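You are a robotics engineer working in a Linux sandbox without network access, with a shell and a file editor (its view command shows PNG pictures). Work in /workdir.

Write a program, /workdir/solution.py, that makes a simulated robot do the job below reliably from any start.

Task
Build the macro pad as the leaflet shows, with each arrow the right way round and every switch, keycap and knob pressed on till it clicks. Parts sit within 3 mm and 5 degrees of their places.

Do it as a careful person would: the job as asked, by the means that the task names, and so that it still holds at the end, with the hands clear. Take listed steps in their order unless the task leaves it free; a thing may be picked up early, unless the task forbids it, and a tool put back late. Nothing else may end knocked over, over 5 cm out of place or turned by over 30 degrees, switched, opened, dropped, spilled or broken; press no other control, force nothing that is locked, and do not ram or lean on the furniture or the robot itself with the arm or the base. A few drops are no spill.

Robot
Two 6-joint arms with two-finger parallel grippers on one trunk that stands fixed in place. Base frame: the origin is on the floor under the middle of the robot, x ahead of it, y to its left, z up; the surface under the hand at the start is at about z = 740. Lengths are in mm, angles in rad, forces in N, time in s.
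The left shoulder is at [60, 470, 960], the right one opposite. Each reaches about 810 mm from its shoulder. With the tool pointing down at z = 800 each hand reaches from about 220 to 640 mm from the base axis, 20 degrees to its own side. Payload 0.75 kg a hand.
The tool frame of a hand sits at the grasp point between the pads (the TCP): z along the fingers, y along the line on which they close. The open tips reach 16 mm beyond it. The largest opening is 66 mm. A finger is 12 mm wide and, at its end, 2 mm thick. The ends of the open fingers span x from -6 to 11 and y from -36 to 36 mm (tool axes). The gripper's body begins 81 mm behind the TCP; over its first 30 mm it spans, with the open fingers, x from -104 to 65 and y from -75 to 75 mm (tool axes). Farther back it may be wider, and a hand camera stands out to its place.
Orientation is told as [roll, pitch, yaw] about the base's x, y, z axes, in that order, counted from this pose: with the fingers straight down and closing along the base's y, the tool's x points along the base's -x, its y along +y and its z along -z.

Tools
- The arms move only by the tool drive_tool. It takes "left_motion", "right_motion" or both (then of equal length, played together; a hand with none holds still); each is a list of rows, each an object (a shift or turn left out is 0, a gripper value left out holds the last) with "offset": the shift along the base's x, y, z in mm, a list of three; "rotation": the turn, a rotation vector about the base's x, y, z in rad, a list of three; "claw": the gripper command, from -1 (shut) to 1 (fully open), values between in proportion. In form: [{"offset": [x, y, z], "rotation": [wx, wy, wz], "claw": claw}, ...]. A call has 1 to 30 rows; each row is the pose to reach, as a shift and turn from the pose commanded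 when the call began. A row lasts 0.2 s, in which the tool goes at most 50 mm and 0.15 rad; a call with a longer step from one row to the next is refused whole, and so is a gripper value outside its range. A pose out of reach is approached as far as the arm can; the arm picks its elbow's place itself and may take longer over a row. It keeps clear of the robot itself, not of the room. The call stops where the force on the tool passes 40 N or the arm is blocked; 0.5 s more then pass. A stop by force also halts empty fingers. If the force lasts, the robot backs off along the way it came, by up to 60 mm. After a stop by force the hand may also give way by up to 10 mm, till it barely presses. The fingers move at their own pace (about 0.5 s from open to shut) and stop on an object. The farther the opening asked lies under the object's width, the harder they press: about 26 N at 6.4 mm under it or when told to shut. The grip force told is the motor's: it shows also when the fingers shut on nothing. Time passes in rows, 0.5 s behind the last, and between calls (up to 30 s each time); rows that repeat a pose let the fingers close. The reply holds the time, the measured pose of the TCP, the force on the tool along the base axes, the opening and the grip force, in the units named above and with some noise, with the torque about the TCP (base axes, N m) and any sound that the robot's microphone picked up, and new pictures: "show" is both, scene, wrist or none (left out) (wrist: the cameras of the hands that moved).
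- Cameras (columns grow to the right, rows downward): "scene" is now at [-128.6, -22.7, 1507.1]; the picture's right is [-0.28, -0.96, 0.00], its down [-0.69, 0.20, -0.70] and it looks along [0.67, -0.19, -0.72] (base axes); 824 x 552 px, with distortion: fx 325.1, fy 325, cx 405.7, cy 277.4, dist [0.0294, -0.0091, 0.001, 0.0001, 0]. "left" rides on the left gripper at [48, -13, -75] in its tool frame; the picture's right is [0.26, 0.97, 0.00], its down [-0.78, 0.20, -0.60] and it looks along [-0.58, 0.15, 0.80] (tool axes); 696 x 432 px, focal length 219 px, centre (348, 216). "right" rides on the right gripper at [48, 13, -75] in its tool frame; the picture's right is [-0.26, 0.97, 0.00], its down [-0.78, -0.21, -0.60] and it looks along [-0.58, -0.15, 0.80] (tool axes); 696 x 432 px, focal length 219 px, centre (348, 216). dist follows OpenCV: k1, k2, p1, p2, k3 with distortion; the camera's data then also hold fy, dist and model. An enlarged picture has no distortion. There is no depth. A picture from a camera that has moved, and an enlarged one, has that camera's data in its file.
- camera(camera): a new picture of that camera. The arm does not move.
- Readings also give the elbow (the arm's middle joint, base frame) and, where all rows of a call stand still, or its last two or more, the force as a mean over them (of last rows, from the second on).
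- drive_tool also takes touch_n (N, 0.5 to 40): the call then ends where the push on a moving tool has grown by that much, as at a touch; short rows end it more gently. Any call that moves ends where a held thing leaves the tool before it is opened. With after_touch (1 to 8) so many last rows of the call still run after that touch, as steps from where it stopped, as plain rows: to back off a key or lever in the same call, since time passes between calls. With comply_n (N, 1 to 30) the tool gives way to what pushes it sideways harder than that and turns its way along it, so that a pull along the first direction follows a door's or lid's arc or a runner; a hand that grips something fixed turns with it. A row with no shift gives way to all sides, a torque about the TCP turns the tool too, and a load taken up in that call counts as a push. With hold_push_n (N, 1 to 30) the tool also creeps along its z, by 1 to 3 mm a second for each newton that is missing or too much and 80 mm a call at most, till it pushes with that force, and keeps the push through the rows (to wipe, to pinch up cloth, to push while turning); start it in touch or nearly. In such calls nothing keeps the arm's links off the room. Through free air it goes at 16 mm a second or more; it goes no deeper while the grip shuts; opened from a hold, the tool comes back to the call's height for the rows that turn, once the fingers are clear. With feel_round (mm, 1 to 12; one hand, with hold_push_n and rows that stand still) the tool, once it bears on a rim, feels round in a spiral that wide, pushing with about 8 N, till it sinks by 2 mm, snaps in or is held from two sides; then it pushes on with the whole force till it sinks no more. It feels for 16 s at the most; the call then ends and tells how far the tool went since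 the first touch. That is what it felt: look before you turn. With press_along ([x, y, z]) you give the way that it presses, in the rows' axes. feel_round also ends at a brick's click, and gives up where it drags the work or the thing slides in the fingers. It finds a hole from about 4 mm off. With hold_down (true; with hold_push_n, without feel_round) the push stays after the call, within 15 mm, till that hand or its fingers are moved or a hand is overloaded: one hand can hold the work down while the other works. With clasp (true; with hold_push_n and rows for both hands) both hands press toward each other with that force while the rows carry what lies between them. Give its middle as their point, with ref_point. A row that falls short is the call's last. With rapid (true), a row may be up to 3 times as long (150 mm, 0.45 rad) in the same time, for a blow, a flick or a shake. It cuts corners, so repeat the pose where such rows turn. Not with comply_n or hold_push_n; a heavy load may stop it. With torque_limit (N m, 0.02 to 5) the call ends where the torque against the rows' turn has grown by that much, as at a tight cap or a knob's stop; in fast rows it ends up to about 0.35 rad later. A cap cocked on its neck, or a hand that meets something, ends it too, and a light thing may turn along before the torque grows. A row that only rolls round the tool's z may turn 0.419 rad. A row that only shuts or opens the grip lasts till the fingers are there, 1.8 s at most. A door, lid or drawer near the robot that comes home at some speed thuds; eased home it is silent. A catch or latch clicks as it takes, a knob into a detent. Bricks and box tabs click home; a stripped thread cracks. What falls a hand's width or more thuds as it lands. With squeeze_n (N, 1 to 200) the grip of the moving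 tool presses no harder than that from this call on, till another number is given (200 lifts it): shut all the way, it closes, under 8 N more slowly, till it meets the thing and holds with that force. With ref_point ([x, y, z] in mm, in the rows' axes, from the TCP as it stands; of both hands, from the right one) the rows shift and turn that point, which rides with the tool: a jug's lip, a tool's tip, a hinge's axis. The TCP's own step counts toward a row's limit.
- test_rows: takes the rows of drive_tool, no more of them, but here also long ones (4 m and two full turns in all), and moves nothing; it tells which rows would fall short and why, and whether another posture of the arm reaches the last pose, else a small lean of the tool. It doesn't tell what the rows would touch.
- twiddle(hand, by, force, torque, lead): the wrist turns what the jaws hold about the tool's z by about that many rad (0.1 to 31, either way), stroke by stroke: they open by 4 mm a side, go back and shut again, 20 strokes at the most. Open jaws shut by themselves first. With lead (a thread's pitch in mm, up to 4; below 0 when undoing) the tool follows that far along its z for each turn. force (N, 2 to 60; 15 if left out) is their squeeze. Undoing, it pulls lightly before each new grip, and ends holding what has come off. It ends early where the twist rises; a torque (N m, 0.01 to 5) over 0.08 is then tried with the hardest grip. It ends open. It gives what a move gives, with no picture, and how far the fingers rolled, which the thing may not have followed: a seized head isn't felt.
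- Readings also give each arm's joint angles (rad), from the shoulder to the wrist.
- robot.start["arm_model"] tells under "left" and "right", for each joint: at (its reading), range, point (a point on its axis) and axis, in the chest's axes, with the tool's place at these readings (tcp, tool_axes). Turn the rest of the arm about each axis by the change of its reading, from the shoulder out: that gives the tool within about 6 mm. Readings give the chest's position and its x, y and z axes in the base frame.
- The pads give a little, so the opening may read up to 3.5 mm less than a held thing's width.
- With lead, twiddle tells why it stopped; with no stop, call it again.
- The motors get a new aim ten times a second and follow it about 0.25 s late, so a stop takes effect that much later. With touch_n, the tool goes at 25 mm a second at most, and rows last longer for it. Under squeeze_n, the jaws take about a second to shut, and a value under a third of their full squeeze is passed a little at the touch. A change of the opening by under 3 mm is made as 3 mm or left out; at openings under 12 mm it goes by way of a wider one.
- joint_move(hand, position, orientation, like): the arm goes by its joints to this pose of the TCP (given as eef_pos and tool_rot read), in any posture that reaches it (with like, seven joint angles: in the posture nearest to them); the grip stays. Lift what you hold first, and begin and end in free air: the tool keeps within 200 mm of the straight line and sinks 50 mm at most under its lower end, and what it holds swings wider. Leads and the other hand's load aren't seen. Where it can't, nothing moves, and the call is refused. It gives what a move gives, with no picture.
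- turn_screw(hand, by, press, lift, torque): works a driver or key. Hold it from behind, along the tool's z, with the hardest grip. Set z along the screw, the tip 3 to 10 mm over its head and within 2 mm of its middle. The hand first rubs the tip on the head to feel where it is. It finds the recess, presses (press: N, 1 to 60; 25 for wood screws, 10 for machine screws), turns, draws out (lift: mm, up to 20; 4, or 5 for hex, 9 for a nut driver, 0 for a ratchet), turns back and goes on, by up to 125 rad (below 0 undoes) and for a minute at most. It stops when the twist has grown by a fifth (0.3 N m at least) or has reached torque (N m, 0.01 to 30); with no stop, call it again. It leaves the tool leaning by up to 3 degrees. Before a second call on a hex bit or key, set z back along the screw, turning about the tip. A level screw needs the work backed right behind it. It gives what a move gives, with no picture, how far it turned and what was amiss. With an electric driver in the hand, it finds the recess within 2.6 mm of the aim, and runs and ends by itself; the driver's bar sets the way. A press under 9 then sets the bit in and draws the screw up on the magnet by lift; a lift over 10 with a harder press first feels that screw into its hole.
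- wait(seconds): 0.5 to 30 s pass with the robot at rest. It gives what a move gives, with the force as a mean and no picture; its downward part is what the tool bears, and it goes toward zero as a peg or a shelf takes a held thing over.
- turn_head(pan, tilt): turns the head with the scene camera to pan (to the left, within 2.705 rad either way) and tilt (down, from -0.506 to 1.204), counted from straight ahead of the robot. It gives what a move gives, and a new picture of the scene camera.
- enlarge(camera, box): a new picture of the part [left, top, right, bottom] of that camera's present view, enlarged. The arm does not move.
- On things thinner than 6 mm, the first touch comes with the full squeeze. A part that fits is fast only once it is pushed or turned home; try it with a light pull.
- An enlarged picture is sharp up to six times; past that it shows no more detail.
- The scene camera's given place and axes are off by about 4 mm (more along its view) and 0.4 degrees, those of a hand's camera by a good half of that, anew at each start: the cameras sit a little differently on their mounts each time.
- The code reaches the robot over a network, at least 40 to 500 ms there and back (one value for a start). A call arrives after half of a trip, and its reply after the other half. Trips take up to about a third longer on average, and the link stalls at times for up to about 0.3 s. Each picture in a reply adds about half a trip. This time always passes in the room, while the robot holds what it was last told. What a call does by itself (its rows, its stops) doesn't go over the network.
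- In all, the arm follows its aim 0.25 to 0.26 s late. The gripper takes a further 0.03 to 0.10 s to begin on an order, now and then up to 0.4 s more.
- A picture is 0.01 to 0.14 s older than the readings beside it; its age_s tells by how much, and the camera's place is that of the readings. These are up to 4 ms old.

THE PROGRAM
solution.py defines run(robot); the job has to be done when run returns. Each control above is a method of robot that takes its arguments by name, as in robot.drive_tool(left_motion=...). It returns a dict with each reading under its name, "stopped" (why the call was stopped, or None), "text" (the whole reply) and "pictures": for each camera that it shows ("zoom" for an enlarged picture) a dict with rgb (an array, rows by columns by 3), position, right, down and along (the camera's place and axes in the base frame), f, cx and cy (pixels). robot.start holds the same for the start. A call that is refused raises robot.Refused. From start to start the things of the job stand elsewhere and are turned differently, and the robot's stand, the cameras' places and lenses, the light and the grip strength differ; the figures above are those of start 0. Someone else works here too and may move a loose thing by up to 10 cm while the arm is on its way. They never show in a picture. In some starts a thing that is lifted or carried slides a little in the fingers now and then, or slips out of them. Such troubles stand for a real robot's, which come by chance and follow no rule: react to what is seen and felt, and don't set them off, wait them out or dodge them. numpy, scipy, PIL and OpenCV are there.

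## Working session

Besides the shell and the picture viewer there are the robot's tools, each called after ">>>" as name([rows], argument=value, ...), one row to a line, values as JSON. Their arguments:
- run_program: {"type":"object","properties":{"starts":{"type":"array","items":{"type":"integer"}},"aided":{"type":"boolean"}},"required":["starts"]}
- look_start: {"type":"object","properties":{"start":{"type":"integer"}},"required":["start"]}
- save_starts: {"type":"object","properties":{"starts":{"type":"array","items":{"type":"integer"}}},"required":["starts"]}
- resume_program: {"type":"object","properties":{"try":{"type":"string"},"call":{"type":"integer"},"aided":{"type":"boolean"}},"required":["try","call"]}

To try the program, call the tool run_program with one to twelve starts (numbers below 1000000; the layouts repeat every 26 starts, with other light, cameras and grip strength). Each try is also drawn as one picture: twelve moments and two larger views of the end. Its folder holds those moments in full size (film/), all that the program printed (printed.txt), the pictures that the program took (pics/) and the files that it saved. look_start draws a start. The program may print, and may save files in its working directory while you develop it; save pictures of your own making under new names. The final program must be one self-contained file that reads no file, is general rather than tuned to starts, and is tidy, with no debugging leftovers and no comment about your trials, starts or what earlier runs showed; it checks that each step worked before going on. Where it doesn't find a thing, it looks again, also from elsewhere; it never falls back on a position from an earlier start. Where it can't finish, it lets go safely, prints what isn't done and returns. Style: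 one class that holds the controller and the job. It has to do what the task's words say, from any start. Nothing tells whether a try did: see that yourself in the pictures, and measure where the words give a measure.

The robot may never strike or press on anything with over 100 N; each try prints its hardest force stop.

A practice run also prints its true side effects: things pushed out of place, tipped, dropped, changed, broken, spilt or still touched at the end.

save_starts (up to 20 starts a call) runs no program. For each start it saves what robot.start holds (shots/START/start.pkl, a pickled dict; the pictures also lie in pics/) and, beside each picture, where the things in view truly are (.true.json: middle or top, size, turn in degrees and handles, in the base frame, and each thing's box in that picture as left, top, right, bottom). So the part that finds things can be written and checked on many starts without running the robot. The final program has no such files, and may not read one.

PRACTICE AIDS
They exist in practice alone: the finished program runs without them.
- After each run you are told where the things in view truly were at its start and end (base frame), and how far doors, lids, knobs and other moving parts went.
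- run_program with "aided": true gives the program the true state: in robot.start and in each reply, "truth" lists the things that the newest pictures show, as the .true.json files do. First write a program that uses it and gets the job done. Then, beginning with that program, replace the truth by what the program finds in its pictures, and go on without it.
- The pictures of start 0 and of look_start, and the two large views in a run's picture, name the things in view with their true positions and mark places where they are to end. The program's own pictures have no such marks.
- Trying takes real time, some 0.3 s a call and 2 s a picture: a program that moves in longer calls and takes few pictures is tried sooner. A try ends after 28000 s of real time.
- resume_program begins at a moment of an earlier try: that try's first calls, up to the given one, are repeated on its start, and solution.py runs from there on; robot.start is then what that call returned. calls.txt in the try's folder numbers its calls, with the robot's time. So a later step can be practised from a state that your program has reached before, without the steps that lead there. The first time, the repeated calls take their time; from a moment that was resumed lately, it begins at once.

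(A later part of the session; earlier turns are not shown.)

>>> run_program(starts=[27,32,35,37,38,39,44,47], aided=true)

```text
start 27: the program ran to its end; ended at 1858 s after 945 calls; force stops 0; side effects: none; picture: runs/037_start27/film.png
truly, at the start (base frame, mm): macro pad case middle [466.0, 1.0, 750.0], turned -103.0 degrees; keypad circuit board middle [450.0, 195.0, 764.0], turned 175.0 degrees; switch plate middle [310.0, -56.0, 756.0], turned -80.0 degrees; key switch middle [398.0, 220.0, 748.0], turned -111.0 degrees; red keycap middle [595.0, -95.0, 746.0], turned -78.0 degrees; key switch middle [398.0, 169.0, 748.0], turned -102.0 degrees; orange keycap middle [439.0, -133.0, 746.0], turned 65.0 degrees; yellow keycap middle [534.0, -134.0, 746.0], turned -127.0 degrees; key switch middle [447.0, 159.0, 748.0], turned -102.0 degrees; green keycap middle [482.0, -155.0, 746.0], turned 82.0 degrees; blue keycap middle [430.0, -197.0, 746.0], turned -130.0 degrees; key switch middle [496.0, 148.0, 748.0], turned -102.0 degrees; purple keycap middle [468.0, -238.0, 746.0], turned 141.0 degrees; gold knob middle [552.0, 70.0, 748.0], turned 70.0 degrees; silver knob middle [555.0, -88.0, 748.0], turned -60.0 degrees; plate rest middle [310.0, -56.0, 747.0], turned -80.0 degrees
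truly, at the end (base frame, mm): macro pad case middle [403.0, -25.0, 750.0], turned -72.0 degrees; keypad circuit board middle [462.0, 94.0, 749.0], turned -72.0 degrees; switch plate middle [462.0, 93.0, 744.0], turned -72.0 degrees; red keycap middle [461.0, 142.0, 757.0], turned 19.0 degrees; key switch middle [443.0, 110.0, 750.0], turned -163.0 degrees; orange keycap middle [469.0, 118.0, 757.0], turned -73.0 degrees; yellow keycap middle [476.0, 94.0, 757.0], turned -72.0 degrees; key switch middle [469.0, 118.0, 750.0], turned -162.0 degrees; green keycap middle [435.0, 133.0, 757.0], turned -72.0 degrees; blue keycap middle [443.0, 110.0, 757.0], turned -72.0 degrees; key switch middle [461.0, 142.0, 750.0], turned -162.0 degrees; purple keycap middle [451.0, 86.0, 757.0], turned -72.0 degrees; gold knob middle [487.0, 60.0, 758.0], turned 73.0 degrees; silver knob middle [555.0, -88.0, 748.0], turned -60.0 degrees; fan shroud middle [343.0, 510.0, 758.0], turned -90.0 degrees; scorched fan middle [335.0, 320.0, 750.0], turned -90.0 degrees
Trouble: the case is not where it was
Trouble: a part is not to be seen
Trouble: a part is not to be seen
Trouble: a part is not to be seen
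Trouble: a part is not to be seen
Trouble: a part is not to be seen
Trouble: a part is not to be seen
Trouble: a part is not to be seen
Trouble: a part is not to be seen
Trouble: a part is not to be seen
Trouble: a part is not to be seen
Trouble: a part is not to be seen
Not built in: gold, silver
real 2841

start 32: the program ran to its end; ended at 2035 s after 1103 calls; force stops 3, the hardest at 46 N; side effects: none; picture: runs/037_start32/film.png
truly, at the start (base frame, mm): macro pad case middle [474.0, 110.0, 750.0], turned 139.0 degrees; keypad circuit board middle [333.0, 302.0, 761.0], turned -162.0 degrees; switch plate middle [337.0, -58.0, 756.0], turned -90.0 degrees; red keycap middle [528.0, -36.0, 746.0], turned 158.0 degrees; key switch middle [392.0, 219.0, 748.0], turned -61.0 degrees; orange keycap middle [472.0, -25.0, 746.0], turned -103.0 degrees; key switch middle [401.0, 329.0, 748.0], turned -61.0 degrees; yellow keycap middle [586.0, -42.0, 746.0], turned -135.0 degrees; key switch middle [467.0, 213.0, 748.0], turned -108.0 degrees; green keycap middle [342.0, 34.0, 746.0], turned -69.0 degrees; key switch middle [585.0, 195.0, 748.0], turned -109.0 degrees; blue keycap middle [472.0, -64.0, 746.0], turned 86.0 degrees; key switch middle [584.0, 156.0, 748.0], turned -82.0 degrees; purple keycap middle [419.0, -103.0, 746.0], turned -77.0 degrees; gold knob middle [474.0, 306.0, 748.0], turned 146.0 degrees; silver knob middle [655.0, -104.0, 748.0], turned -54.0 degrees
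truly, at the end (base frame, mm): macro pad case middle [360.0, 55.0, 750.0], turned 16.0 degrees; keypad circuit board middle [360.0, 57.0, 761.0], turned 16.0 degrees; switch plate middle [359.0, 58.0, 756.0], turned 16.0 degrees; red keycap middle [312.0, 58.0, 769.0], turned 105.0 degrees; key switch middle [343.0, 39.0, 762.0], turned -73.0 degrees; orange keycap middle [336.0, 65.0, 769.0], turned 17.0 degrees; key switch middle [336.0, 65.0, 762.0], turned -164.0 degrees; yellow keycap middle [360.0, 72.0, 769.0], turned -74.0 degrees; key switch middle [367.0, 46.0, 762.0], turned -164.0 degrees; green keycap middle [319.0, 32.0, 769.0], turned 16.0 degrees; blue keycap middle [343.0, 39.0, 769.0], turned 16.0 degrees; purple keycap middle [367.0, 46.0, 769.0], turned 16.0 degrees; gold knob middle [394.0, 81.0, 769.0], turned 134.0 degrees; silver knob middle [413.0, -53.0, 749.0], turned 144.0 degrees; scorched fan middle [335.0, 420.0, 750.0], turned -90.0 degrees; fan shroud middle [343.0, 610.0, 758.0], turned -90.0 degrees
Trouble: the hand does not get to its place
Trouble: the hand does not get to its place
Trouble: the hand does not get to its place
Trouble: stopped in row 4 (right hand): the force on the tool passed its limit at 46 N (the readings are from after the stop); the commanded pose is now the measured one
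Trouble: stopped in row 5 (right hand): the force on the tool passed its limit at 43 N (the readings are from after the stop); the commanded pose is now the measured one
Trouble: stopped in row 4 (right hand): the force on the tool passed its limit at 40 N (the readings are from after the stop); the commanded pose is now the measured one
Trouble: the seat of the silver is out of reach
Trouble: the silver does not find its seat
Trouble: the silver sits badly in the fingers
Trouble: the silver is not where it was
Trouble: a part is not to be seen
Trouble: a part is not to be seen
Not built in: silver
real 3151

start 35: the program ran to its end; ended at 2168 s after 1083 calls; force stops 0; side effects: none; picture: runs/037_start35/film.png
truly, at the start (base frame, mm): macro pad case middle [521.0, -11.0, 750.0], turned 76.0 degrees; keypad circuit board middle [366.0, 130.0, 762.0], turned -26.0 degrees; switch plate middle [330.0, -85.0, 756.0], turned -90.0 degrees; red keycap middle [418.0, -52.0, 746.0], turned -71.0 degrees; key switch middle [378.0, 92.0, 748.0], turned -93.0 degrees; orange keycap middle [477.0, -134.0, 746.0], turned -162.0 degrees; key switch middle [430.0, 142.0, 748.0], turned -92.0 degrees; yellow keycap middle [476.0, -222.0, 746.0], turned 152.0 degrees; key switch middle [428.0, 92.0, 748.0], turned -92.0 degrees; green keycap middle [384.0, 34.0, 746.0], turned 142.0 degrees; key switch middle [596.0, 184.0, 748.0], turned -97.0 degrees; blue keycap middle [523.0, -164.0, 746.0], turned -73.0 degrees; key switch middle [541.0, 151.0, 748.0], turned -55.0 degrees; purple keycap middle [322.0, -200.0, 746.0], turned -121.0 degrees; gold knob middle [586.0, 107.0, 748.0], turned 170.0 degrees; silver knob middle [626.0, -147.0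, 748.0], turned -97.0 degrees
truly, at the end (base frame, mm): macro pad case middle [431.0, -42.0, 750.0], turned 4.0 degrees; keypad circuit board middle [430.0, -40.0, 761.0], turned 4.0 degrees; switch plate middle [430.0, -40.0, 756.0], turned 4.0 degrees; key switch middle [410.0, -55.0, 762.0], turned 4.0 degrees; red keycap middle [383.0, -30.0, 769.0], turned -85.0 degrees; key switch middle [435.0, -53.0, 762.0], turned -85.0 degrees; orange keycap middle [408.0, -28.0, 769.0], turned 4.0 degrees; key switch middle [408.0, -28.0, 762.0], turned -175.0 degrees; yellow keycap middle [433.0, -26.0, 769.0], turned -176.0 degrees; key switch middle [383.0, -30.0, 762.0], turned -175.0 degrees; green keycap middle [385.0, -57.0, 769.0], turned 4.0 degrees; key switch middle [385.0, -57.0, 762.0], turned -177.0 degrees; blue keycap middle [410.0, -55.0, 769.0], turned 4.0 degrees; key switch middle [433.0, -26.0, 762.0], turned -176.0 degrees; purple keycap middle [435.0, -53.0, 769.0], turned 4.0 degrees; gold knob middle [469.0, -23.0, 769.0], turned 130.0 degrees
Trouble: stopped in row 5 (left hand): the held thing left the tool; the commanded pose is now the measured one
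Trouble: the switch does not find its seat
Trouble: the switch does not find its seat
Trouble: the seat of the switch is out of reach
real 3151

start 37: the program ran to its end; ended at 1596 s after 765 calls; force stops 0; side effects: none; picture: runs/037_start37/film.png
truly, at the start (base frame, mm): macro pad case middle [507.0, 66.0, 750.0], turned 62.0 degrees; keypad circuit board middle [350.0, 201.0, 764.0], turned 8.0 degrees; switch plate middle [333.0, -49.0, 756.0], turned -73.0 degrees; key switch middle [406.0, 241.0, 748.0], turned -100.0 degrees; red keycap middle [578.0, -55.0, 746.0], turned 49.0 degrees; orange keycap middle [413.0, 5.0, 746.0], turned 155.0 degrees; key switch middle [567.0, 233.0, 748.0], turned -127.0 degrees; yellow keycap middle [620.0, -40.0, 746.0], turned -83.0 degrees; key switch middle [398.0, 131.0, 748.0], turned -85.0 degrees; green keycap middle [332.0, 56.0, 746.0], turned -123.0 degrees; key switch middle [480.0, 232.0, 748.0], turned -114.0 degrees; blue keycap middle [443.0, -41.0, 746.0], turned -61.0 degrees; key switch middle [469.0, 281.0, 748.0], turned -72.0 degrees; purple keycap middle [428.0, -141.0, 746.0], turned -64.0 degrees; gold knob middle [625.0, 136.0, 748.0], turned 77.0 degrees; silver knob middle [569.0, -120.0, 748.0], turned -111.0 degrees
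truly, at the end (base frame, mm): macro pad case middle [417.0, 114.0, 750.0], turned 51.0 degrees; keypad circuit board middle [415.0, 115.0, 761.0], turned 51.0 degrees; switch plate middle [415.0, 115.0, 756.0], turned 51.0 degrees; key switch middle [428.0, 110.0, 762.0], turned -38.0 degrees; red keycap middle [376.0, 88.0, 769.0], turned 50.0 degrees; orange keycap middle [392.0, 107.0, 769.0], turned 48.0 degrees; key switch middle [407.0, 127.0, 762.0], turned -40.0 degrees; yellow keycap middle [620.0, -40.0, 746.0], turned -83.0 degrees; key switch middle [392.0, 107.0, 762.0], turned 51.0 degrees; green keycap middle [397.0, 71.0, 769.0], turned 51.0 degrees; key switch middle [413.0, 90.0, 762.0], turned -38.0 degrees; blue keycap middle [413.0, 90.0, 769.0], turned 52.0 degrees; key switch middle [376.0, 88.0, 762.0], turned -39.0 degrees; purple keycap middle [428.0, 110.0, 769.0], turned 52.0 degrees; gold knob middle [625.0, 136.0, 748.0], turned 77.0 degrees; silver knob middle [569.0, -120.0, 748.0], turned -111.0 degrees
Trouble: the yellow is out of reach
Trouble: the yellow is out of reach
Trouble: the yellow is out of reach
Trouble: the yellow is out of reach
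Trouble: the yellow is out of reach
Trouble: the yellow is out of reach
Trouble: the yellow is out of reach
Trouble: the yellow is out of reach
Trouble: the yellow is out of reach
Trouble: the yellow is out of reach
Trouble: the yellow is out of reach
Trouble: the yellow is out of reach
Not built in: yellow, gold, silver
real 2408

start 38: the program ran to its end; ended at 2399 s after 1140 calls; force stops 0; side effects: pad rest1 was pushed out of place; picture: runs/037_start38/film.png
truly, at the start (base frame, mm): macro pad case middle [535.0, 1.0, 750.0], turned -170.0 degrees; keypad circuit board middle [414.0, 39.0, 749.0], turned 91.0 degrees; switch plate middle [306.0, -40.0, 756.0], turned -93.0 degrees; key switch middle [349.0, 262.0, 748.0], turned -74.0 degrees; red keycap middle [538.0, -97.0, 746.0], turned -98.0 degrees; key switch middle [451.0, 95.0, 748.0], turned -93.0 degrees; orange keycap middle [424.0, -91.0, 746.0], turned 130.0 degrees; key switch middle [451.0, 136.0, 748.0], turned -69.0 degrees; yellow keycap middle [609.0, -119.0, 746.0], turned 37.0 degrees; key switch middle [610.0, 171.0, 748.0], turned -56.0 degrees; green keycap middle [466.0, -92.0, 746.0], turned 124.0 degrees; key switch middle [446.0, 265.0, 748.0], turned -116.0 degrees; blue keycap middle [369.0, -81.0, 746.0], turned -116.0 degrees; key switch middle [487.0, 130.0, 748.0], turned -122.0 degrees; purple keycap middle [387.0, -118.0, 746.0], turned 88.0 degrees; gold knob middle [624.0, 241.0, 748.0], turned -22.0 degrees
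truly, at the end (base frame, mm): macro pad case middle [385.0, 9.0, 750.0], turned 117.0 degrees; keypad circuit board middle [383.0, 9.0, 761.0], turned 117.0 degrees; switch plate middle [383.0, 9.0, 756.0], turned 117.0 degrees; key switch middle [392.0, -38.0, 762.0], turned 27.0 degrees; red keycap middle [392.0, -38.0, 769.0], turned -63.0 degrees; key switch middle [381.0, -16.0, 762.0], turned -152.0 degrees; orange keycap middle [381.0, -16.0, 769.0], turned 117.0 degrees; key switch middle [416.0, -26.0, 762.0], turned -64.0 degrees; yellow keycap middle [369.0, 6.0, 769.0], turned 118.0 degrees; key switch middle [369.0, 6.0, 762.0], turned 29.0 degrees; green keycap middle [416.0, -26.0, 769.0], turned 117.0 degrees; key switch middle [404.0, -4.0, 762.0], turned 116.0 degrees; blue keycap middle [404.0, -4.0, 769.0], turned 116.0 degrees; key switch middle [393.0, 18.0, 762.0], turned -64.0 degrees; purple keycap middle [393.0, 18.0, 769.0], turned 116.0 degrees; gold knob middle [352.0, 38.0, 769.0], turned -121.0 degrees
Trouble: the switch does not find its seat
Trouble: the switch does not find its seat
Trouble: the seat of the silver is out of reach
real 3498

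start 39: the program ran to its end; ended at 2322 s after 1023 calls; force stops 0; side effects: none; picture: runs/037_start39/film.png
truly, at the start (base frame, mm): macro pad case middle [551.0, -79.0, 750.0], turned 107.0 degrees; keypad circuit board middle [381.0, 76.0, 759.0], turned 177.0 degrees; switch plate middle [318.0, -137.0, 756.0], turned -89.0 degrees; key switch middle [414.0, 112.0, 748.0], turned -84.0 degrees; red keycap middle [598.0, -198.0, 746.0], turned -97.0 degrees; orange keycap middle [435.0, -94.0, 746.0], turned -43.0 degrees; key switch middle [462.0, -46.0, 748.0], turned -113.0 degrees; yellow keycap middle [476.0, -266.0, 746.0], turned -91.0 degrees; key switch middle [482.0, 31.0, 748.0], turned -112.0 degrees; green keycap middle [405.0, -186.0, 746.0], turned 92.0 degrees; key switch middle [394.0, 6.0, 748.0], turned -73.0 degrees; blue keycap middle [375.0, -221.0, 746.0], turned -86.0 degrees; key switch middle [560.0, 49.0, 748.0], turned -124.0 degrees; purple keycap middle [434.0, -135.0, 746.0], turned 142.0 degrees; gold knob middle [602.0, 100.0, 748.0], turned 115.0 degrees; silver knob middle [604.0, -263.0, 748.0], turned -90.0 degrees
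truly, at the end (base frame, mm): macro pad case middle [447.0, -209.0, 750.0], turned 29.0 degrees; keypad circuit board middle [445.0, -206.0, 761.0], turned 29.0 degrees; switch plate middle [445.0, -206.0, 756.0], turned 29.0 degrees; key switch middle [420.0, -204.0, 762.0], turned 118.0 degrees; red keycap middle [398.0, -216.0, 769.0], turned 119.0 degrees; orange keycap middle [420.0, -204.0, 769.0], turned 28.0 degrees; key switch middle [398.0, -216.0, 762.0], turned 116.0 degrees; yellow keycap middle [442.0, -192.0, 769.0], turned -152.0 degrees; key switch middle [433.0, -228.0, 762.0], turned 118.0 degrees; green keycap middle [411.0, -240.0, 769.0], turned 29.0 degrees; key switch middle [411.0, -240.0, 762.0], turned 117.0 degrees; blue keycap middle [433.0, -228.0, 769.0], turned 28.0 degrees; key switch middle [455.0, -216.0, 762.0], turned -61.0 degrees; purple keycap middle [455.0, -216.0, 769.0], turned 28.0 degrees; gold knob middle [474.0, -175.0, 769.0], turned 64.0 degrees; silver knob middle [487.0, -199.0, 769.0], turned -165.0 degrees
Trouble: the blue is not where it was
real 3260

start 44: the program ran to its end; ended at 1976 s after 1112 calls; force stops 0; side effects: none; picture: runs/037_start44/film.png
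truly, at the start (base frame, mm): macro pad case middle [536.0, 97.0, 750.0], turned 12.0 degrees; keypad circuit board middle [478.0, -96.0, 755.0], turned -41.0 degrees; switch plate middle [314.0, -26.0, 756.0], turned -101.0 degrees; key switch middle [399.0, 248.0, 748.0], turned -138.0 degrees; red keycap middle [592.0, -74.0, 746.0], turned -63.0 degrees; key switch middle [418.0, 183.0, 748.0], turned -75.0 degrees; orange keycap middle [486.0, -10.0, 746.0], turned 71.0 degrees; key switch middle [449.0, 246.0, 748.0], turned -60.0 degrees; yellow keycap middle [529.0, -162.0, 746.0], turned 92.0 degrees; key switch middle [428.0, 131.0, 748.0], turned -53.0 degrees; green keycap middle [420.0, -59.0, 746.0], turned -156.0 degrees; key switch middle [475.0, 182.0, 748.0], turned -89.0 degrees; blue keycap middle [397.0, -202.0, 746.0], turned -149.0 degrees; key switch middle [537.0, 228.0, 748.0], turned -61.0 degrees; purple keycap middle [316.0, -131.0, 746.0], turned -71.0 degrees; gold knob middle [593.0, 197.0, 748.0], turned 142.0 degrees
truly, at the end (base frame, mm): macro pad case middle [390.0, 45.0, 750.0], turned -68.0 degrees; keypad circuit board middle [522.0, 90.0, 749.0], turned -138.0 degrees; switch plate middle [522.0, 89.0, 744.0], turned -138.0 degrees; red keycap middle [565.0, 110.0, 757.0], turned -47.0 degrees; orange keycap middle [547.0, 94.0, 757.0], turned -138.0 degrees; key switch middle [547.0, 130.0, 750.0], turned -138.0 degrees; yellow keycap middle [528.0, 77.0, 757.0], turned -48.0 degrees; key switch middle [510.0, 97.0, 750.0], turned -138.0 degrees; green keycap middle [547.0, 130.0, 757.0], turned -138.0 degrees; key switch middle [528.0, 77.0, 750.0], turned 132.0 degrees; blue keycap middle [528.0, 114.0, 757.0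], turned -139.0 degrees; key switch middle [547.0, 94.0, 750.0], turned -137.0 degrees; purple keycap middle [510.0, 97.0, 757.0], turned -138.0 degrees; gold knob middle [510.0, 46.0, 756.0], turned 47.0 degrees; silver knob middle [596.0, -135.0, 748.0], turned -19.0 degrees; scorched fan middle [335.0, 370.0, 750.0], turned -90.0 degrees
Trouble: stopped in row 7 (left hand): the held thing left the tool; the commanded pose is now the measured one
Trouble: the switch does not find its seat
Trouble: the switch does not find its seat
Trouble: the case is not where it was
Trouble: a part is not to be seen
Trouble: a part is not to be seen
Trouble: a part is not to be seen
Trouble: a part is not to be seen
Trouble: a part is not to be seen
Trouble: a part is not to be seen
Trouble: a part is not to be seen
Trouble: a part is not to be seen
Not built in: gold, silver
real 3051

start 47: the program ran to its end; ended at 1976 s after 1124 calls; force stops 0; side effects: pad knob0 is still touched; picture: runs/037_start47/film.png
truly, at the start (base frame, mm): macro pad case middle [525.0, -118.0, 750.0], turned -147.0 degrees; keypad circuit board middle [410.0, 54.0, 765.0], turned -93.0 degrees; switch plate middle [336.0, -205.0, 756.0], turned -105.0 degrees; key switch middle [436.0, -18.0, 748.0], turned -118.0 degrees; red keycap middle [528.0, -240.0, 746.0], turned 84.0 degrees; key switch middle [384.0, 22.0, 748.0], turned -60.0 degrees; orange keycap middle [580.0, -234.0, 746.0], turned -52.0 degrees; yellow keycap middle [446.0, -329.0, 746.0], turned -109.0 degrees; green keycap middle [407.0, -175.0, 746.0], turned 163.0 degrees; key switch middle [576.0, 74.0, 748.0], turned -126.0 degrees; blue keycap middle [492.0, -276.0, 746.0], turned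 -84.0 degrees; key switch middle [483.0, 20.0, 748.0], turned -132.0 degrees; purple keycap middle [384.0, -322.0, 746.0], turned -97.0 degrees; gold knob middle [603.0, 170.0, 748.0], turned -160.0 degrees; silver knob middle [588.0, -304.0, 748.0], turned -44.0 degrees; plate rest middle [336.0, -205.0, 747.0], turned -105.0 degrees
truly, at the end (base frame, mm): macro pad case middle [421.0, -226.0, 750.0], turned -41.0 degrees; keypad circuit board middle [422.0, -234.0, 770.0], turned -39.0 degrees; switch plate middle [422.0, -234.0, 765.0], turned -39.0 degrees; key switch middle [378.0, -215.0, 771.0], turned 50.0 degrees; red keycap middle [395.0, -194.0, 778.0], turned 51.0 degrees; key switch middle [434.0, -226.0, 771.0], turned 53.0 degrees; orange keycap middle [414.0, -210.0, 778.0], turned -39.0 degrees; yellow keycap middle [434.0, -226.0, 778.0], turned -129.0 degrees; key switch middle [395.0, -194.0, 771.0], turned 50.0 degrees; green keycap middle [378.0, -215.0, 778.0], turned -38.0 degrees; key switch middle [397.0, -231.0, 771.0], turned -39.0 degrees; blue keycap middle [397.0, -231.0, 778.0], turned -39.0 degrees; key switch middle [417.0, -247.0, 771.0], turned -39.0 degrees; purple keycap middle [417.0, -247.0, 778.0], turned -40.0 degrees; gold knob middle [269.0, -430.0, 1012.0], turned 59.0 degrees; silver knob middle [444.0, -270.0, 778.0], turned -131.0 degrees
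Trouble: the switch is not where it was
Trouble: the switch does not find its seat
Trouble: the green is not where it was
Trouble: the case is not where it was
Trouble: the case is not where it was
Trouble: the case is not where it was
Trouble: the case is not where it was
Trouble: the case is not where it was
Trouble: the case is not where it was
Trouble: the case is not where it was
Trouble: the case is not where it was
Trouble: the case is not where it was
Not built in: gold
real 3059
```

```bash
cd /workdir; ls; wc -l src/*.py xp.py e18.py; cat mk.sh; ls runs | tail -12
```

```text
__pycache__
base.py
dev.py
e1.py
e10.py
e11.py
e12.py
e13.py
e14.py
e15.py
e16.py
e17.py
e18.py
e2.py
e3.py
e4.py
e5.py
e6.py
e7.py
e8.py
e9.py
ed.py
lay.py
mk.sh
mont.py
pics
runs
shots
solution.py
src
start0
tmp
xp.py
   94 src/a_geom.py
  157 src/b_shapes.py
  253 src/c_fit.py
   62 src/d_arm.py
  159 src/e_scene.py
  114 src/f_plan.py
  420 src/m_core.py
  157 src/n_plan.py
  304 src/o_job.py
   93 xp.py
   41 e18.py
 1854 total
#!/bin/bash
# mk.sh [stop expression on s] [checkpoint file]
cd /workdir
cat src/[a-z]_*.py xp.py > solution.py
if [ -n "$1" ]; then echo "XP.STOP=lambda s:$1" >> solution.py; fi
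if [ -n "$2" ]; then echo "BLOBS=['$(base64 -w0 $2)']" >> solution.py; fi
python3 -m py_compile solution.py
035_start7
035_start8
035_start9
036_start7
037_start27
037_start32
037_start35
037_start37
037_start38
037_start39
037_start44
037_start47
```

```bash
cd /workdir; cat src/o_job.py
```

```text
    # ------------------------------------------------------------ handling

    def take(self, thing, way):
        """Grips a thing in the planned way; gives False if a close look shows that the plan needs making anew."""
        hand, grasp = way.hand, thing.grasps[way.grasp]
        planned = thing.frame @ grasp
        opening = self.opening_for(thing, planned)
        self.fly(hand, raised(planned, 28), opening)
        self.sight(hand, thing)
        change = gap(planned, thing.frame @ grasp)
        if self.check_laid(hand, thing) or norm(change[:3]) > 9 or norm(change[3:]) > 0.15:
            return False
        thing.failures = np.zeros((2, *thing.grasps.shape[:2])) + thing.failures
        thing.failures[(int(hand is self.hands[1]), *way.grasp)] += 3
        self.settle(hand, raised(thing.frame @ grasp, 14), (2.2, 2.2, 2.5), 3, 8)
        self.settle(hand, thing.frame @ grasp, (1.2, 2.0, 1.1), 4, 14)
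        self.grip(hand, 0)
        if not thing.width - 4 < hand.opening < thing.width + 1.2:
            self.grip(hand, opening if hand.opening > 4 else 0)
            raise Mishap(f"the fingers have missed the {thing.name}")
        thing.failures[(int(hand is self.hands[1]), *way.grasp)] -= 3
        off = gap(np.eye(4), inverse(thing.frame @ grasp) @ self.tool(hand))
        hand.hold = hand.first_hold = inverse(grasp @ pose(off[:3] * [1, 0, 1], off[3:] * [0, 1, 0]))
        hand.load, hand.setbacks, thing.frame = thing, 0, None
        return True

    def let_go(self, hand):
        """Eases off, opens a little and draws back upward; gives the pose that the part was left in."""
        thing, tool = hand.load, self.tool(hand)
        self.drive(hand, [hand.angles] * 2)
        hand.load = None
        self.grip(hand, min(thing.width + (3.5 if thing.lean else 8), 66))
        self.travel(hand, raised(tool, 3), raised(tool, 28))
        return tool @ hand.hold

    def put_down(self, hand, spot):
        self.fly(hand, raised(spot, 16) @ inverse(hand.hold))
        self.see_load(hand)
        self.lead(hand, [raised(spot, height) for height in (12, 8, 5, 2, 0, -1.2, -1.2, -1.2)])
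        self.leave_on_bench(hand)

    def leave_on_bench(self, hand):
        thing = hand.load
        left = self.let_go(hand)
        self.believe(thing, flat(*left[:2, 3], TABLE, yaw_of(left)), [2, 2, 0.2, 0.002, 0.002, 0.04])
        thing.failures = 0.0

    def shift(self, thing, way):
        """Moves a part to a free spot of the bench."""
        if self.take(thing, way):
            self.put_down(way.hand, way.stop)

    def move_pad(self, way):
        """Clears the way and slides the pad to its station, leaning on it as hard as the bench holds it back."""
        passage = [Record(frame=frames[0], boxes=self.pad.boxes[:2]) for frames in self.passage(way.stop[None])]
        loose, near = self.in_the_way(way.stop[None])
        for thing in itertools.compress(loose, near[0]):
            onward = self.seat_costs(thing, (way.stop @ thing.seat)[None])[0]
            aside = self.way_round(thing, onward, passage)
            if aside.cost >= OUT_OF_REACH:
                raise Mishap(f"the {thing.name} is in the way and out of reach")
            self.shift(thing, aside)
        if self.in_the_way(way.stop[None])[1].any() or not self.take(self.pad, way):
            return
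        hand, shift = way.hand, gap(passage[0].frame, way.stop)
        pull = SLIDING_FORCE * shift[:3] / norm(shift * [1, 1, 0, 0, 0, 40])
        stops = [self.bearing(hand, step.frame @ inverse(hand.hold), pull) for step in passage[1:]]
        self.drive(hand, stops + stops[-1:] * 2, pace=12)
        self.leave_on_bench(hand)
        self.loosen(self.pad, [5, 5, 0, 0, 0, 0.1])
        self.sight(hand, self.pad)
        self.station = self.pad.frame

    def seat_for(self, hand):
        """The pose on its seat that suits a held part best, in the pad's frame, and what it costs."""
        thing = hand.load
        seats = np.array([thing.seat @ flat(0, 0, 0, 2 * np.pi * turn / thing.symmetry) for turn in range(thing.symmetry)])
        tools = self.pad.frame @ seats @ inverse(hand.hold)
        cost = 1.5 * strain(hand.arm, tools, thing.lean, 0.5) + self.neighbour_costs(thing, tools)
        return seats[cost.argmin()], cost.min()

    def hover(self, hand, height, aside=0.0):
        """Holds a part over its seat, or so far beside it, and measures both; gives the seat's pose."""
        for _ in range(3):
            seat, cost = self.seat_for(hand)
            if cost >= OUT_OF_REACH:
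                raise Mishap(f"the seat of the {hand.load.name} is out of reach")
            posts = np.array([seat @ flat(0, side * aside, height) for side in (1, -1, 0)])
            post = posts[np.argmin(strain(hand.arm, self.pad.frame @ posts @ inverse(hand.hold), 0, 0.5) + (0, 1, 30))]
            goal = self.pad.frame @ post @ inverse(hand.hold)
            self.fly(hand, goal)
            self.see_load(hand)
            self.sight(hand, self.pad)
            change = gap(goal, self.pad.frame @ post @ inverse(hand.hold))
            if norm(change[:3]) < 9 and norm(change[3:]) < 0.1:
                break
        return self.pad.frame @ seat

    def lead(self, hand, frames):
        """Leads the held part through some poses."""
        self.drive(hand, [self.angles_for(hand, frame @ inverse(hand.hold)) for frame in frames])

    def height_over(self, hand, seat):
        return (self.tool(hand) @ hand.hold - seat)[2, 3]

    def lay_in(self, hand):
        """Lowers the board into the case; the plate, which has less play, is led into a corner of the case first."""
        def tipped(short, height, share):
            share *= thing is self.plate
            turn = share * np.array([-0.115 * side, -0.052, 0])
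            return seat @ pose((share * short, -share * side * short, height), turn) @ inverse(hand.hold)

        thing, seat = hand.load, self.hover(hand, 42, 62)
        side, rim = np.sign(apply(inverse(seat), hand.arm.shoulder)[1]), CASE_RIM - thing.seat[2, 3]
        self.fly(hand, tipped(1.6, 24, 1))
        self.see_load(hand)
        self.settle(hand, tipped(1.6, rim + 1.6, 1), (0.9, 0.9, 1.3), 3, 8)
        way = [tipped(short, rim + 0.3, 1) for short in (1.6, 0.9, 0.2, -0.5, -1.2, -1.2, -1.2)]
        way += [tipped(-1.2, share * (rim + 1.8) - 1.5, share) for share in np.r_[np.linspace(0.9, 0, 10), 0, 0]]
        self.drive(hand, [self.angles_for(hand, tool) for tool in way])
        self.believe(thing, self.let_go(hand), [1, 1, 2, 0.04, 0.03, 0.02])
        self.sight(hand, thing)
        self.check_laid(hand, thing)

    def check_laid(self, hand, thing):
        """Counts the board or the plate in if a close look shows all its corners at their places."""
        def offset():
            return np.abs(apply(inverse(self.pad.frame @ thing.seat) @ thing.frame, corners) - corners).max()

        corners = rectangle(124, 56, 0)
        if thing is self.remaining()[0] and not thing.lean and self.pad.frame is not None and offset() < 9:
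            self.sight(hand, self.pad)
            if offset() < 2.8:
                self.count_in(thing)
        return thing.seated

    def count_in(self, thing):
        """From now on the part is a piece of the pad."""
        thing.seated, thing.frame = True, None
        self.pad.shape = combined([(self.pad.shape, np.eye(4)), (thing.shape, thing.seat)])
        self.pad.boxes = np.r_[self.pad.boxes, thing.boxes + np.r_[thing.seat[:3, 3], 0, 0, 0, 0]]
        if thing is self.plate:
            self.pad.grasps, self.pad.width, self.pad.failures = thing.seat @ thing.grasps, thing.width, 0.0

    def feel_in(self, hand, seat, preload=5.0, thrust=3.0):
        """Tips the part, sets it on the rim of its seat, slides it till its low side catches, and rights it.
        Gives the height at which it met the rim."""
        thing, inward = hand.load, unit((hand.arm.shoulder - seat[:3, 3]) * [1, 1, 0])
        low = inward if thing.kind == "knob" else unit(seat[:3, :2] @ np.where(inward @ seat[:3, :2] < 0, -1, 1))
        sense = 1 if thing.kind == "switch" else -1
        weight, push = -preload * UP, sense * (2.2 * low + thrust * inward)

        def tipped(short, height, share=1.0):
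            step = np.r_[(thing.drop + height) * UP - short * sense * low, share * thing.lean * np.cross(UP, low)]
            return moved(seat, step) @ inverse(hand.hold)

        self.settle(hand, tipped(2.3, 3.5), (0.9, 0.9, 1.5), 3, 10)
        self.drive(hand, [self.bearing(hand, tipped(2.3, height), share * weight)
                          for height, share in ((2, 0), (0.5, 0), (0, 0.3), (0, 0.7), (0, 1), (0, 1), (0, 1))])
        rim = self.height_over(hand, seat)
        self.drive(hand, [self.bearing(hand, tipped(2.3 * max(1 - 1.6 * share, 0), 0), weight + share * push)
                          for share in np.r_[np.linspace(0.08, 1, 13), 1, 1]])
        self.drive(hand, [self.bearing(hand, tipped(0, -share, 1 - share), weight + min(2 - 1.6 * share, 1) * push)
                          for share in np.r_[np.linspace(0.15, 1, 7), 1, 1]])
        return rim

    def follow_down(self, hand, seat):
        """Follows a part straight down as long as it sinks freely; gives how high it then stands."""
        upright = moved(seat, (self.tool(hand) @ hand.hold - seat)[:3, 3] * [1, 1, 0]) @ inverse(hand.hold)
        last = np.inf
        while 2.5 < (height := self.height_over(hand, seat)) < last - 1:
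            depths, last = np.linspace(height, max(height - 4, 0.5), 3), height
            self.drive(hand, [self.bearing(hand, raised(upright, depth), -2 * UP) for depth in np.r_[depths, depths[[-1, -1]]]])
        return height

    def press(self, hand, forces):
        """Pushes straight down, harder and harder, till something snaps."""
        start = self.tool(hand)
        for force in forces:
            if not self.snapped:
                self.drive(hand, [self.bearing(hand, raised(start, (self.tool(hand) - start)[2, 3]), -force * UP)] * 4)

    def press_with_fingertips(self, hand, thing):
        """Pushes home a part that stands on its seat."""
        self.grip(hand, 0)
        tool = self.tool(hand)
        tip = apply(tool, (3.5 - np.clip(40 * tool[2, 0], -4.9, 4.9), 0, FINGERTIP))
        goal = moved(tool, apply(self.pad.frame @ thing.seat, (0, 0, thing.shape.corners[:, 2].max() + 1.5)) - tip)
        self.settle(hand, raised(goal, 5), (1.2, 1.2, 2), 3, 8)
        self.drive(hand, [self.bearing(hand, raised(goal, height), -force * UP)
                          for height, force in ((3, 0), (1, 0), (-1, 1), (-3, 2), (-3, 2), (-3, 2))])
        self.press(hand, (9, 16, 22, 27))
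        self.drive(hand, [hand.angles] * 2)
        self.travel(hand, raised(self.tool(hand), 25))

    def snap_on(self, hand):
        thing, self.snapped = hand.load, False
        for _ in range(3):
            seat = self.hover(hand, thing.drop + 20)
            rim = self.feel_in(hand, seat)
            sunk = rim - self.follow_down(hand, seat) > 0.5 * thing.drop
            if sunk or thing.kind == "cap":
                self.press(hand, (7, 14) if thing.kind == "knob" else (7, 14, 20))
            if self.snapped or sunk and thing.kind != "cap":
                self.let_go(hand)
                if not self.snapped:
                    self.press_with_fingertips(hand, thing)
                if not self.snapped:
                    raise Mishap(f"the {thing.name} stands on its seat but does not snap")
                return self.count_in(thing)
            self.drive(hand, [hand.angles] * 2)
            self.travel(hand, raised(self.tool(hand), thing.drop + 4))
        hand.setbacks += 1
        raise Mishap(f"the {thing.name} does not find its seat")

    # ------------------------------------------------------------ the job

    def prepare(self):
        """Finds the things, and has each hand look at the large ones to learn how its readings are off."""
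        for hand in self.hands:
            self.reset_aim(hand)
        self.survey()
        for hand in self.hands[::-1]:
            large = [thing for thing in self.lying() if not thing.lean]
            large.sort(key=lambda thing: thing is not self.plate)
            for index, thing in enumerate(large):
                outward = (thing.frame[:3, 3] - hand.arm.shoulder) * [1, 1, 0]
                place = hand.arm.shoulder + outward * min(1, (500, 550, 520)[index] / norm(outward))
                yaw = np.arctan2(outward[1], outward[0]) + (0, 0.7, -0.7)[index]
                self.fly(hand, flat(*place[:2], TABLE + (130, 100, 110)[index], yaw) @ pose(turn=(0, -0.15 * index, 0)) @ DOWNWARD, 66)
                if index == 0:
                    self.find_fingers(hand)
                self.locate(self.look(hand, apply(thing.frame, thing.shape.corners), 45 if index == 0 else 25), thing)

    def build_in(self, hand):
        if hand.load.lean:
            self.snap_on(hand)
        else:
            self.lay_in(hand)
            self.station = None
            self.survey()

    def advance(self, parts):
        """Does the next thing that brings one of these parts nearer to its seat."""
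        if self.pad.frame is None or all(thing.frame is None for thing in parts):
            self.survey()
            if self.pad.frame is None or all(thing.frame is None for thing in parts):
                raise Mishap("a part is not to be seen")
        thing = self.next_part([thing for thing in parts if thing.frame is not None])
        way = self.best_way(thing)
        unsettled = self.station is None or norm(gap(self.station, self.pad.frame) * [1, 1, 0, 0, 0, 120]) > 15
        if unsettled and (thing.lean or way.stop is not None or way.cost > 1.5 * DETOUR):
            slide = self.best_station()
            if slide.cost < self.station_costs(self.pad.frame[None])[0]:
                return self.move_pad(slide)
            self.station = self.pad.frame
        if way.cost >= OUT_OF_REACH:
            self.station = None
            raise Mishap(f"the {thing.name} is out of reach")
        if way.stop is not None:
            self.shift(thing, way)
        elif self.take(thing, way):
            self.build_in(way.hand)

    def recover(self, parts):
        """Draws the hands back, takes a fresh look, and goes on with what a hand still holds."""
        for hand in self.hands:
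            if hand.load is self.pad:
                self.let_go(hand)
            if hand.load is not None and not self.holds(hand):
                hand.load = None
            if not hand.parked:
                self.travel(hand, self.tool(hand), raised(self.tool(hand), 30))
                self.reset_aim(hand)
        self.survey()
        for hand in self.hands:
            if hand.load is not None:
                hand.setbacks += 1
                if hand.setbacks == 1 and hand.load in parts and self.pad.frame is not None and self.seat_for(hand)[1] < 15:
                    self.build_in(hand)
                else:
                    self.put_down(hand, self.free_spot(hand))

    def run(self):
        mishaps, ready, upset = 0, False, False
        while self.remaining() and mishaps < 12:
            parts = next(parts for parts in ([thing for thing in step if not thing.seated] for step in self.steps) if parts)
            try:
                if upset:
                    self.recover(parts)
                    upset = False
                elif not ready:
                    self.prepare()
                    ready = True
                else:
                    self.advance(parts)
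            except (Mishap, self.robot.Refused) as mishap:
                print(f"Trouble: {mishap}")
                mishaps, upset = mishaps + 1, True
        for hand in self.hands:
            self.park(hand)
        if self.remaining():
            print("Not built in:", ", ".join(thing.name for thing in self.remaining()))
```

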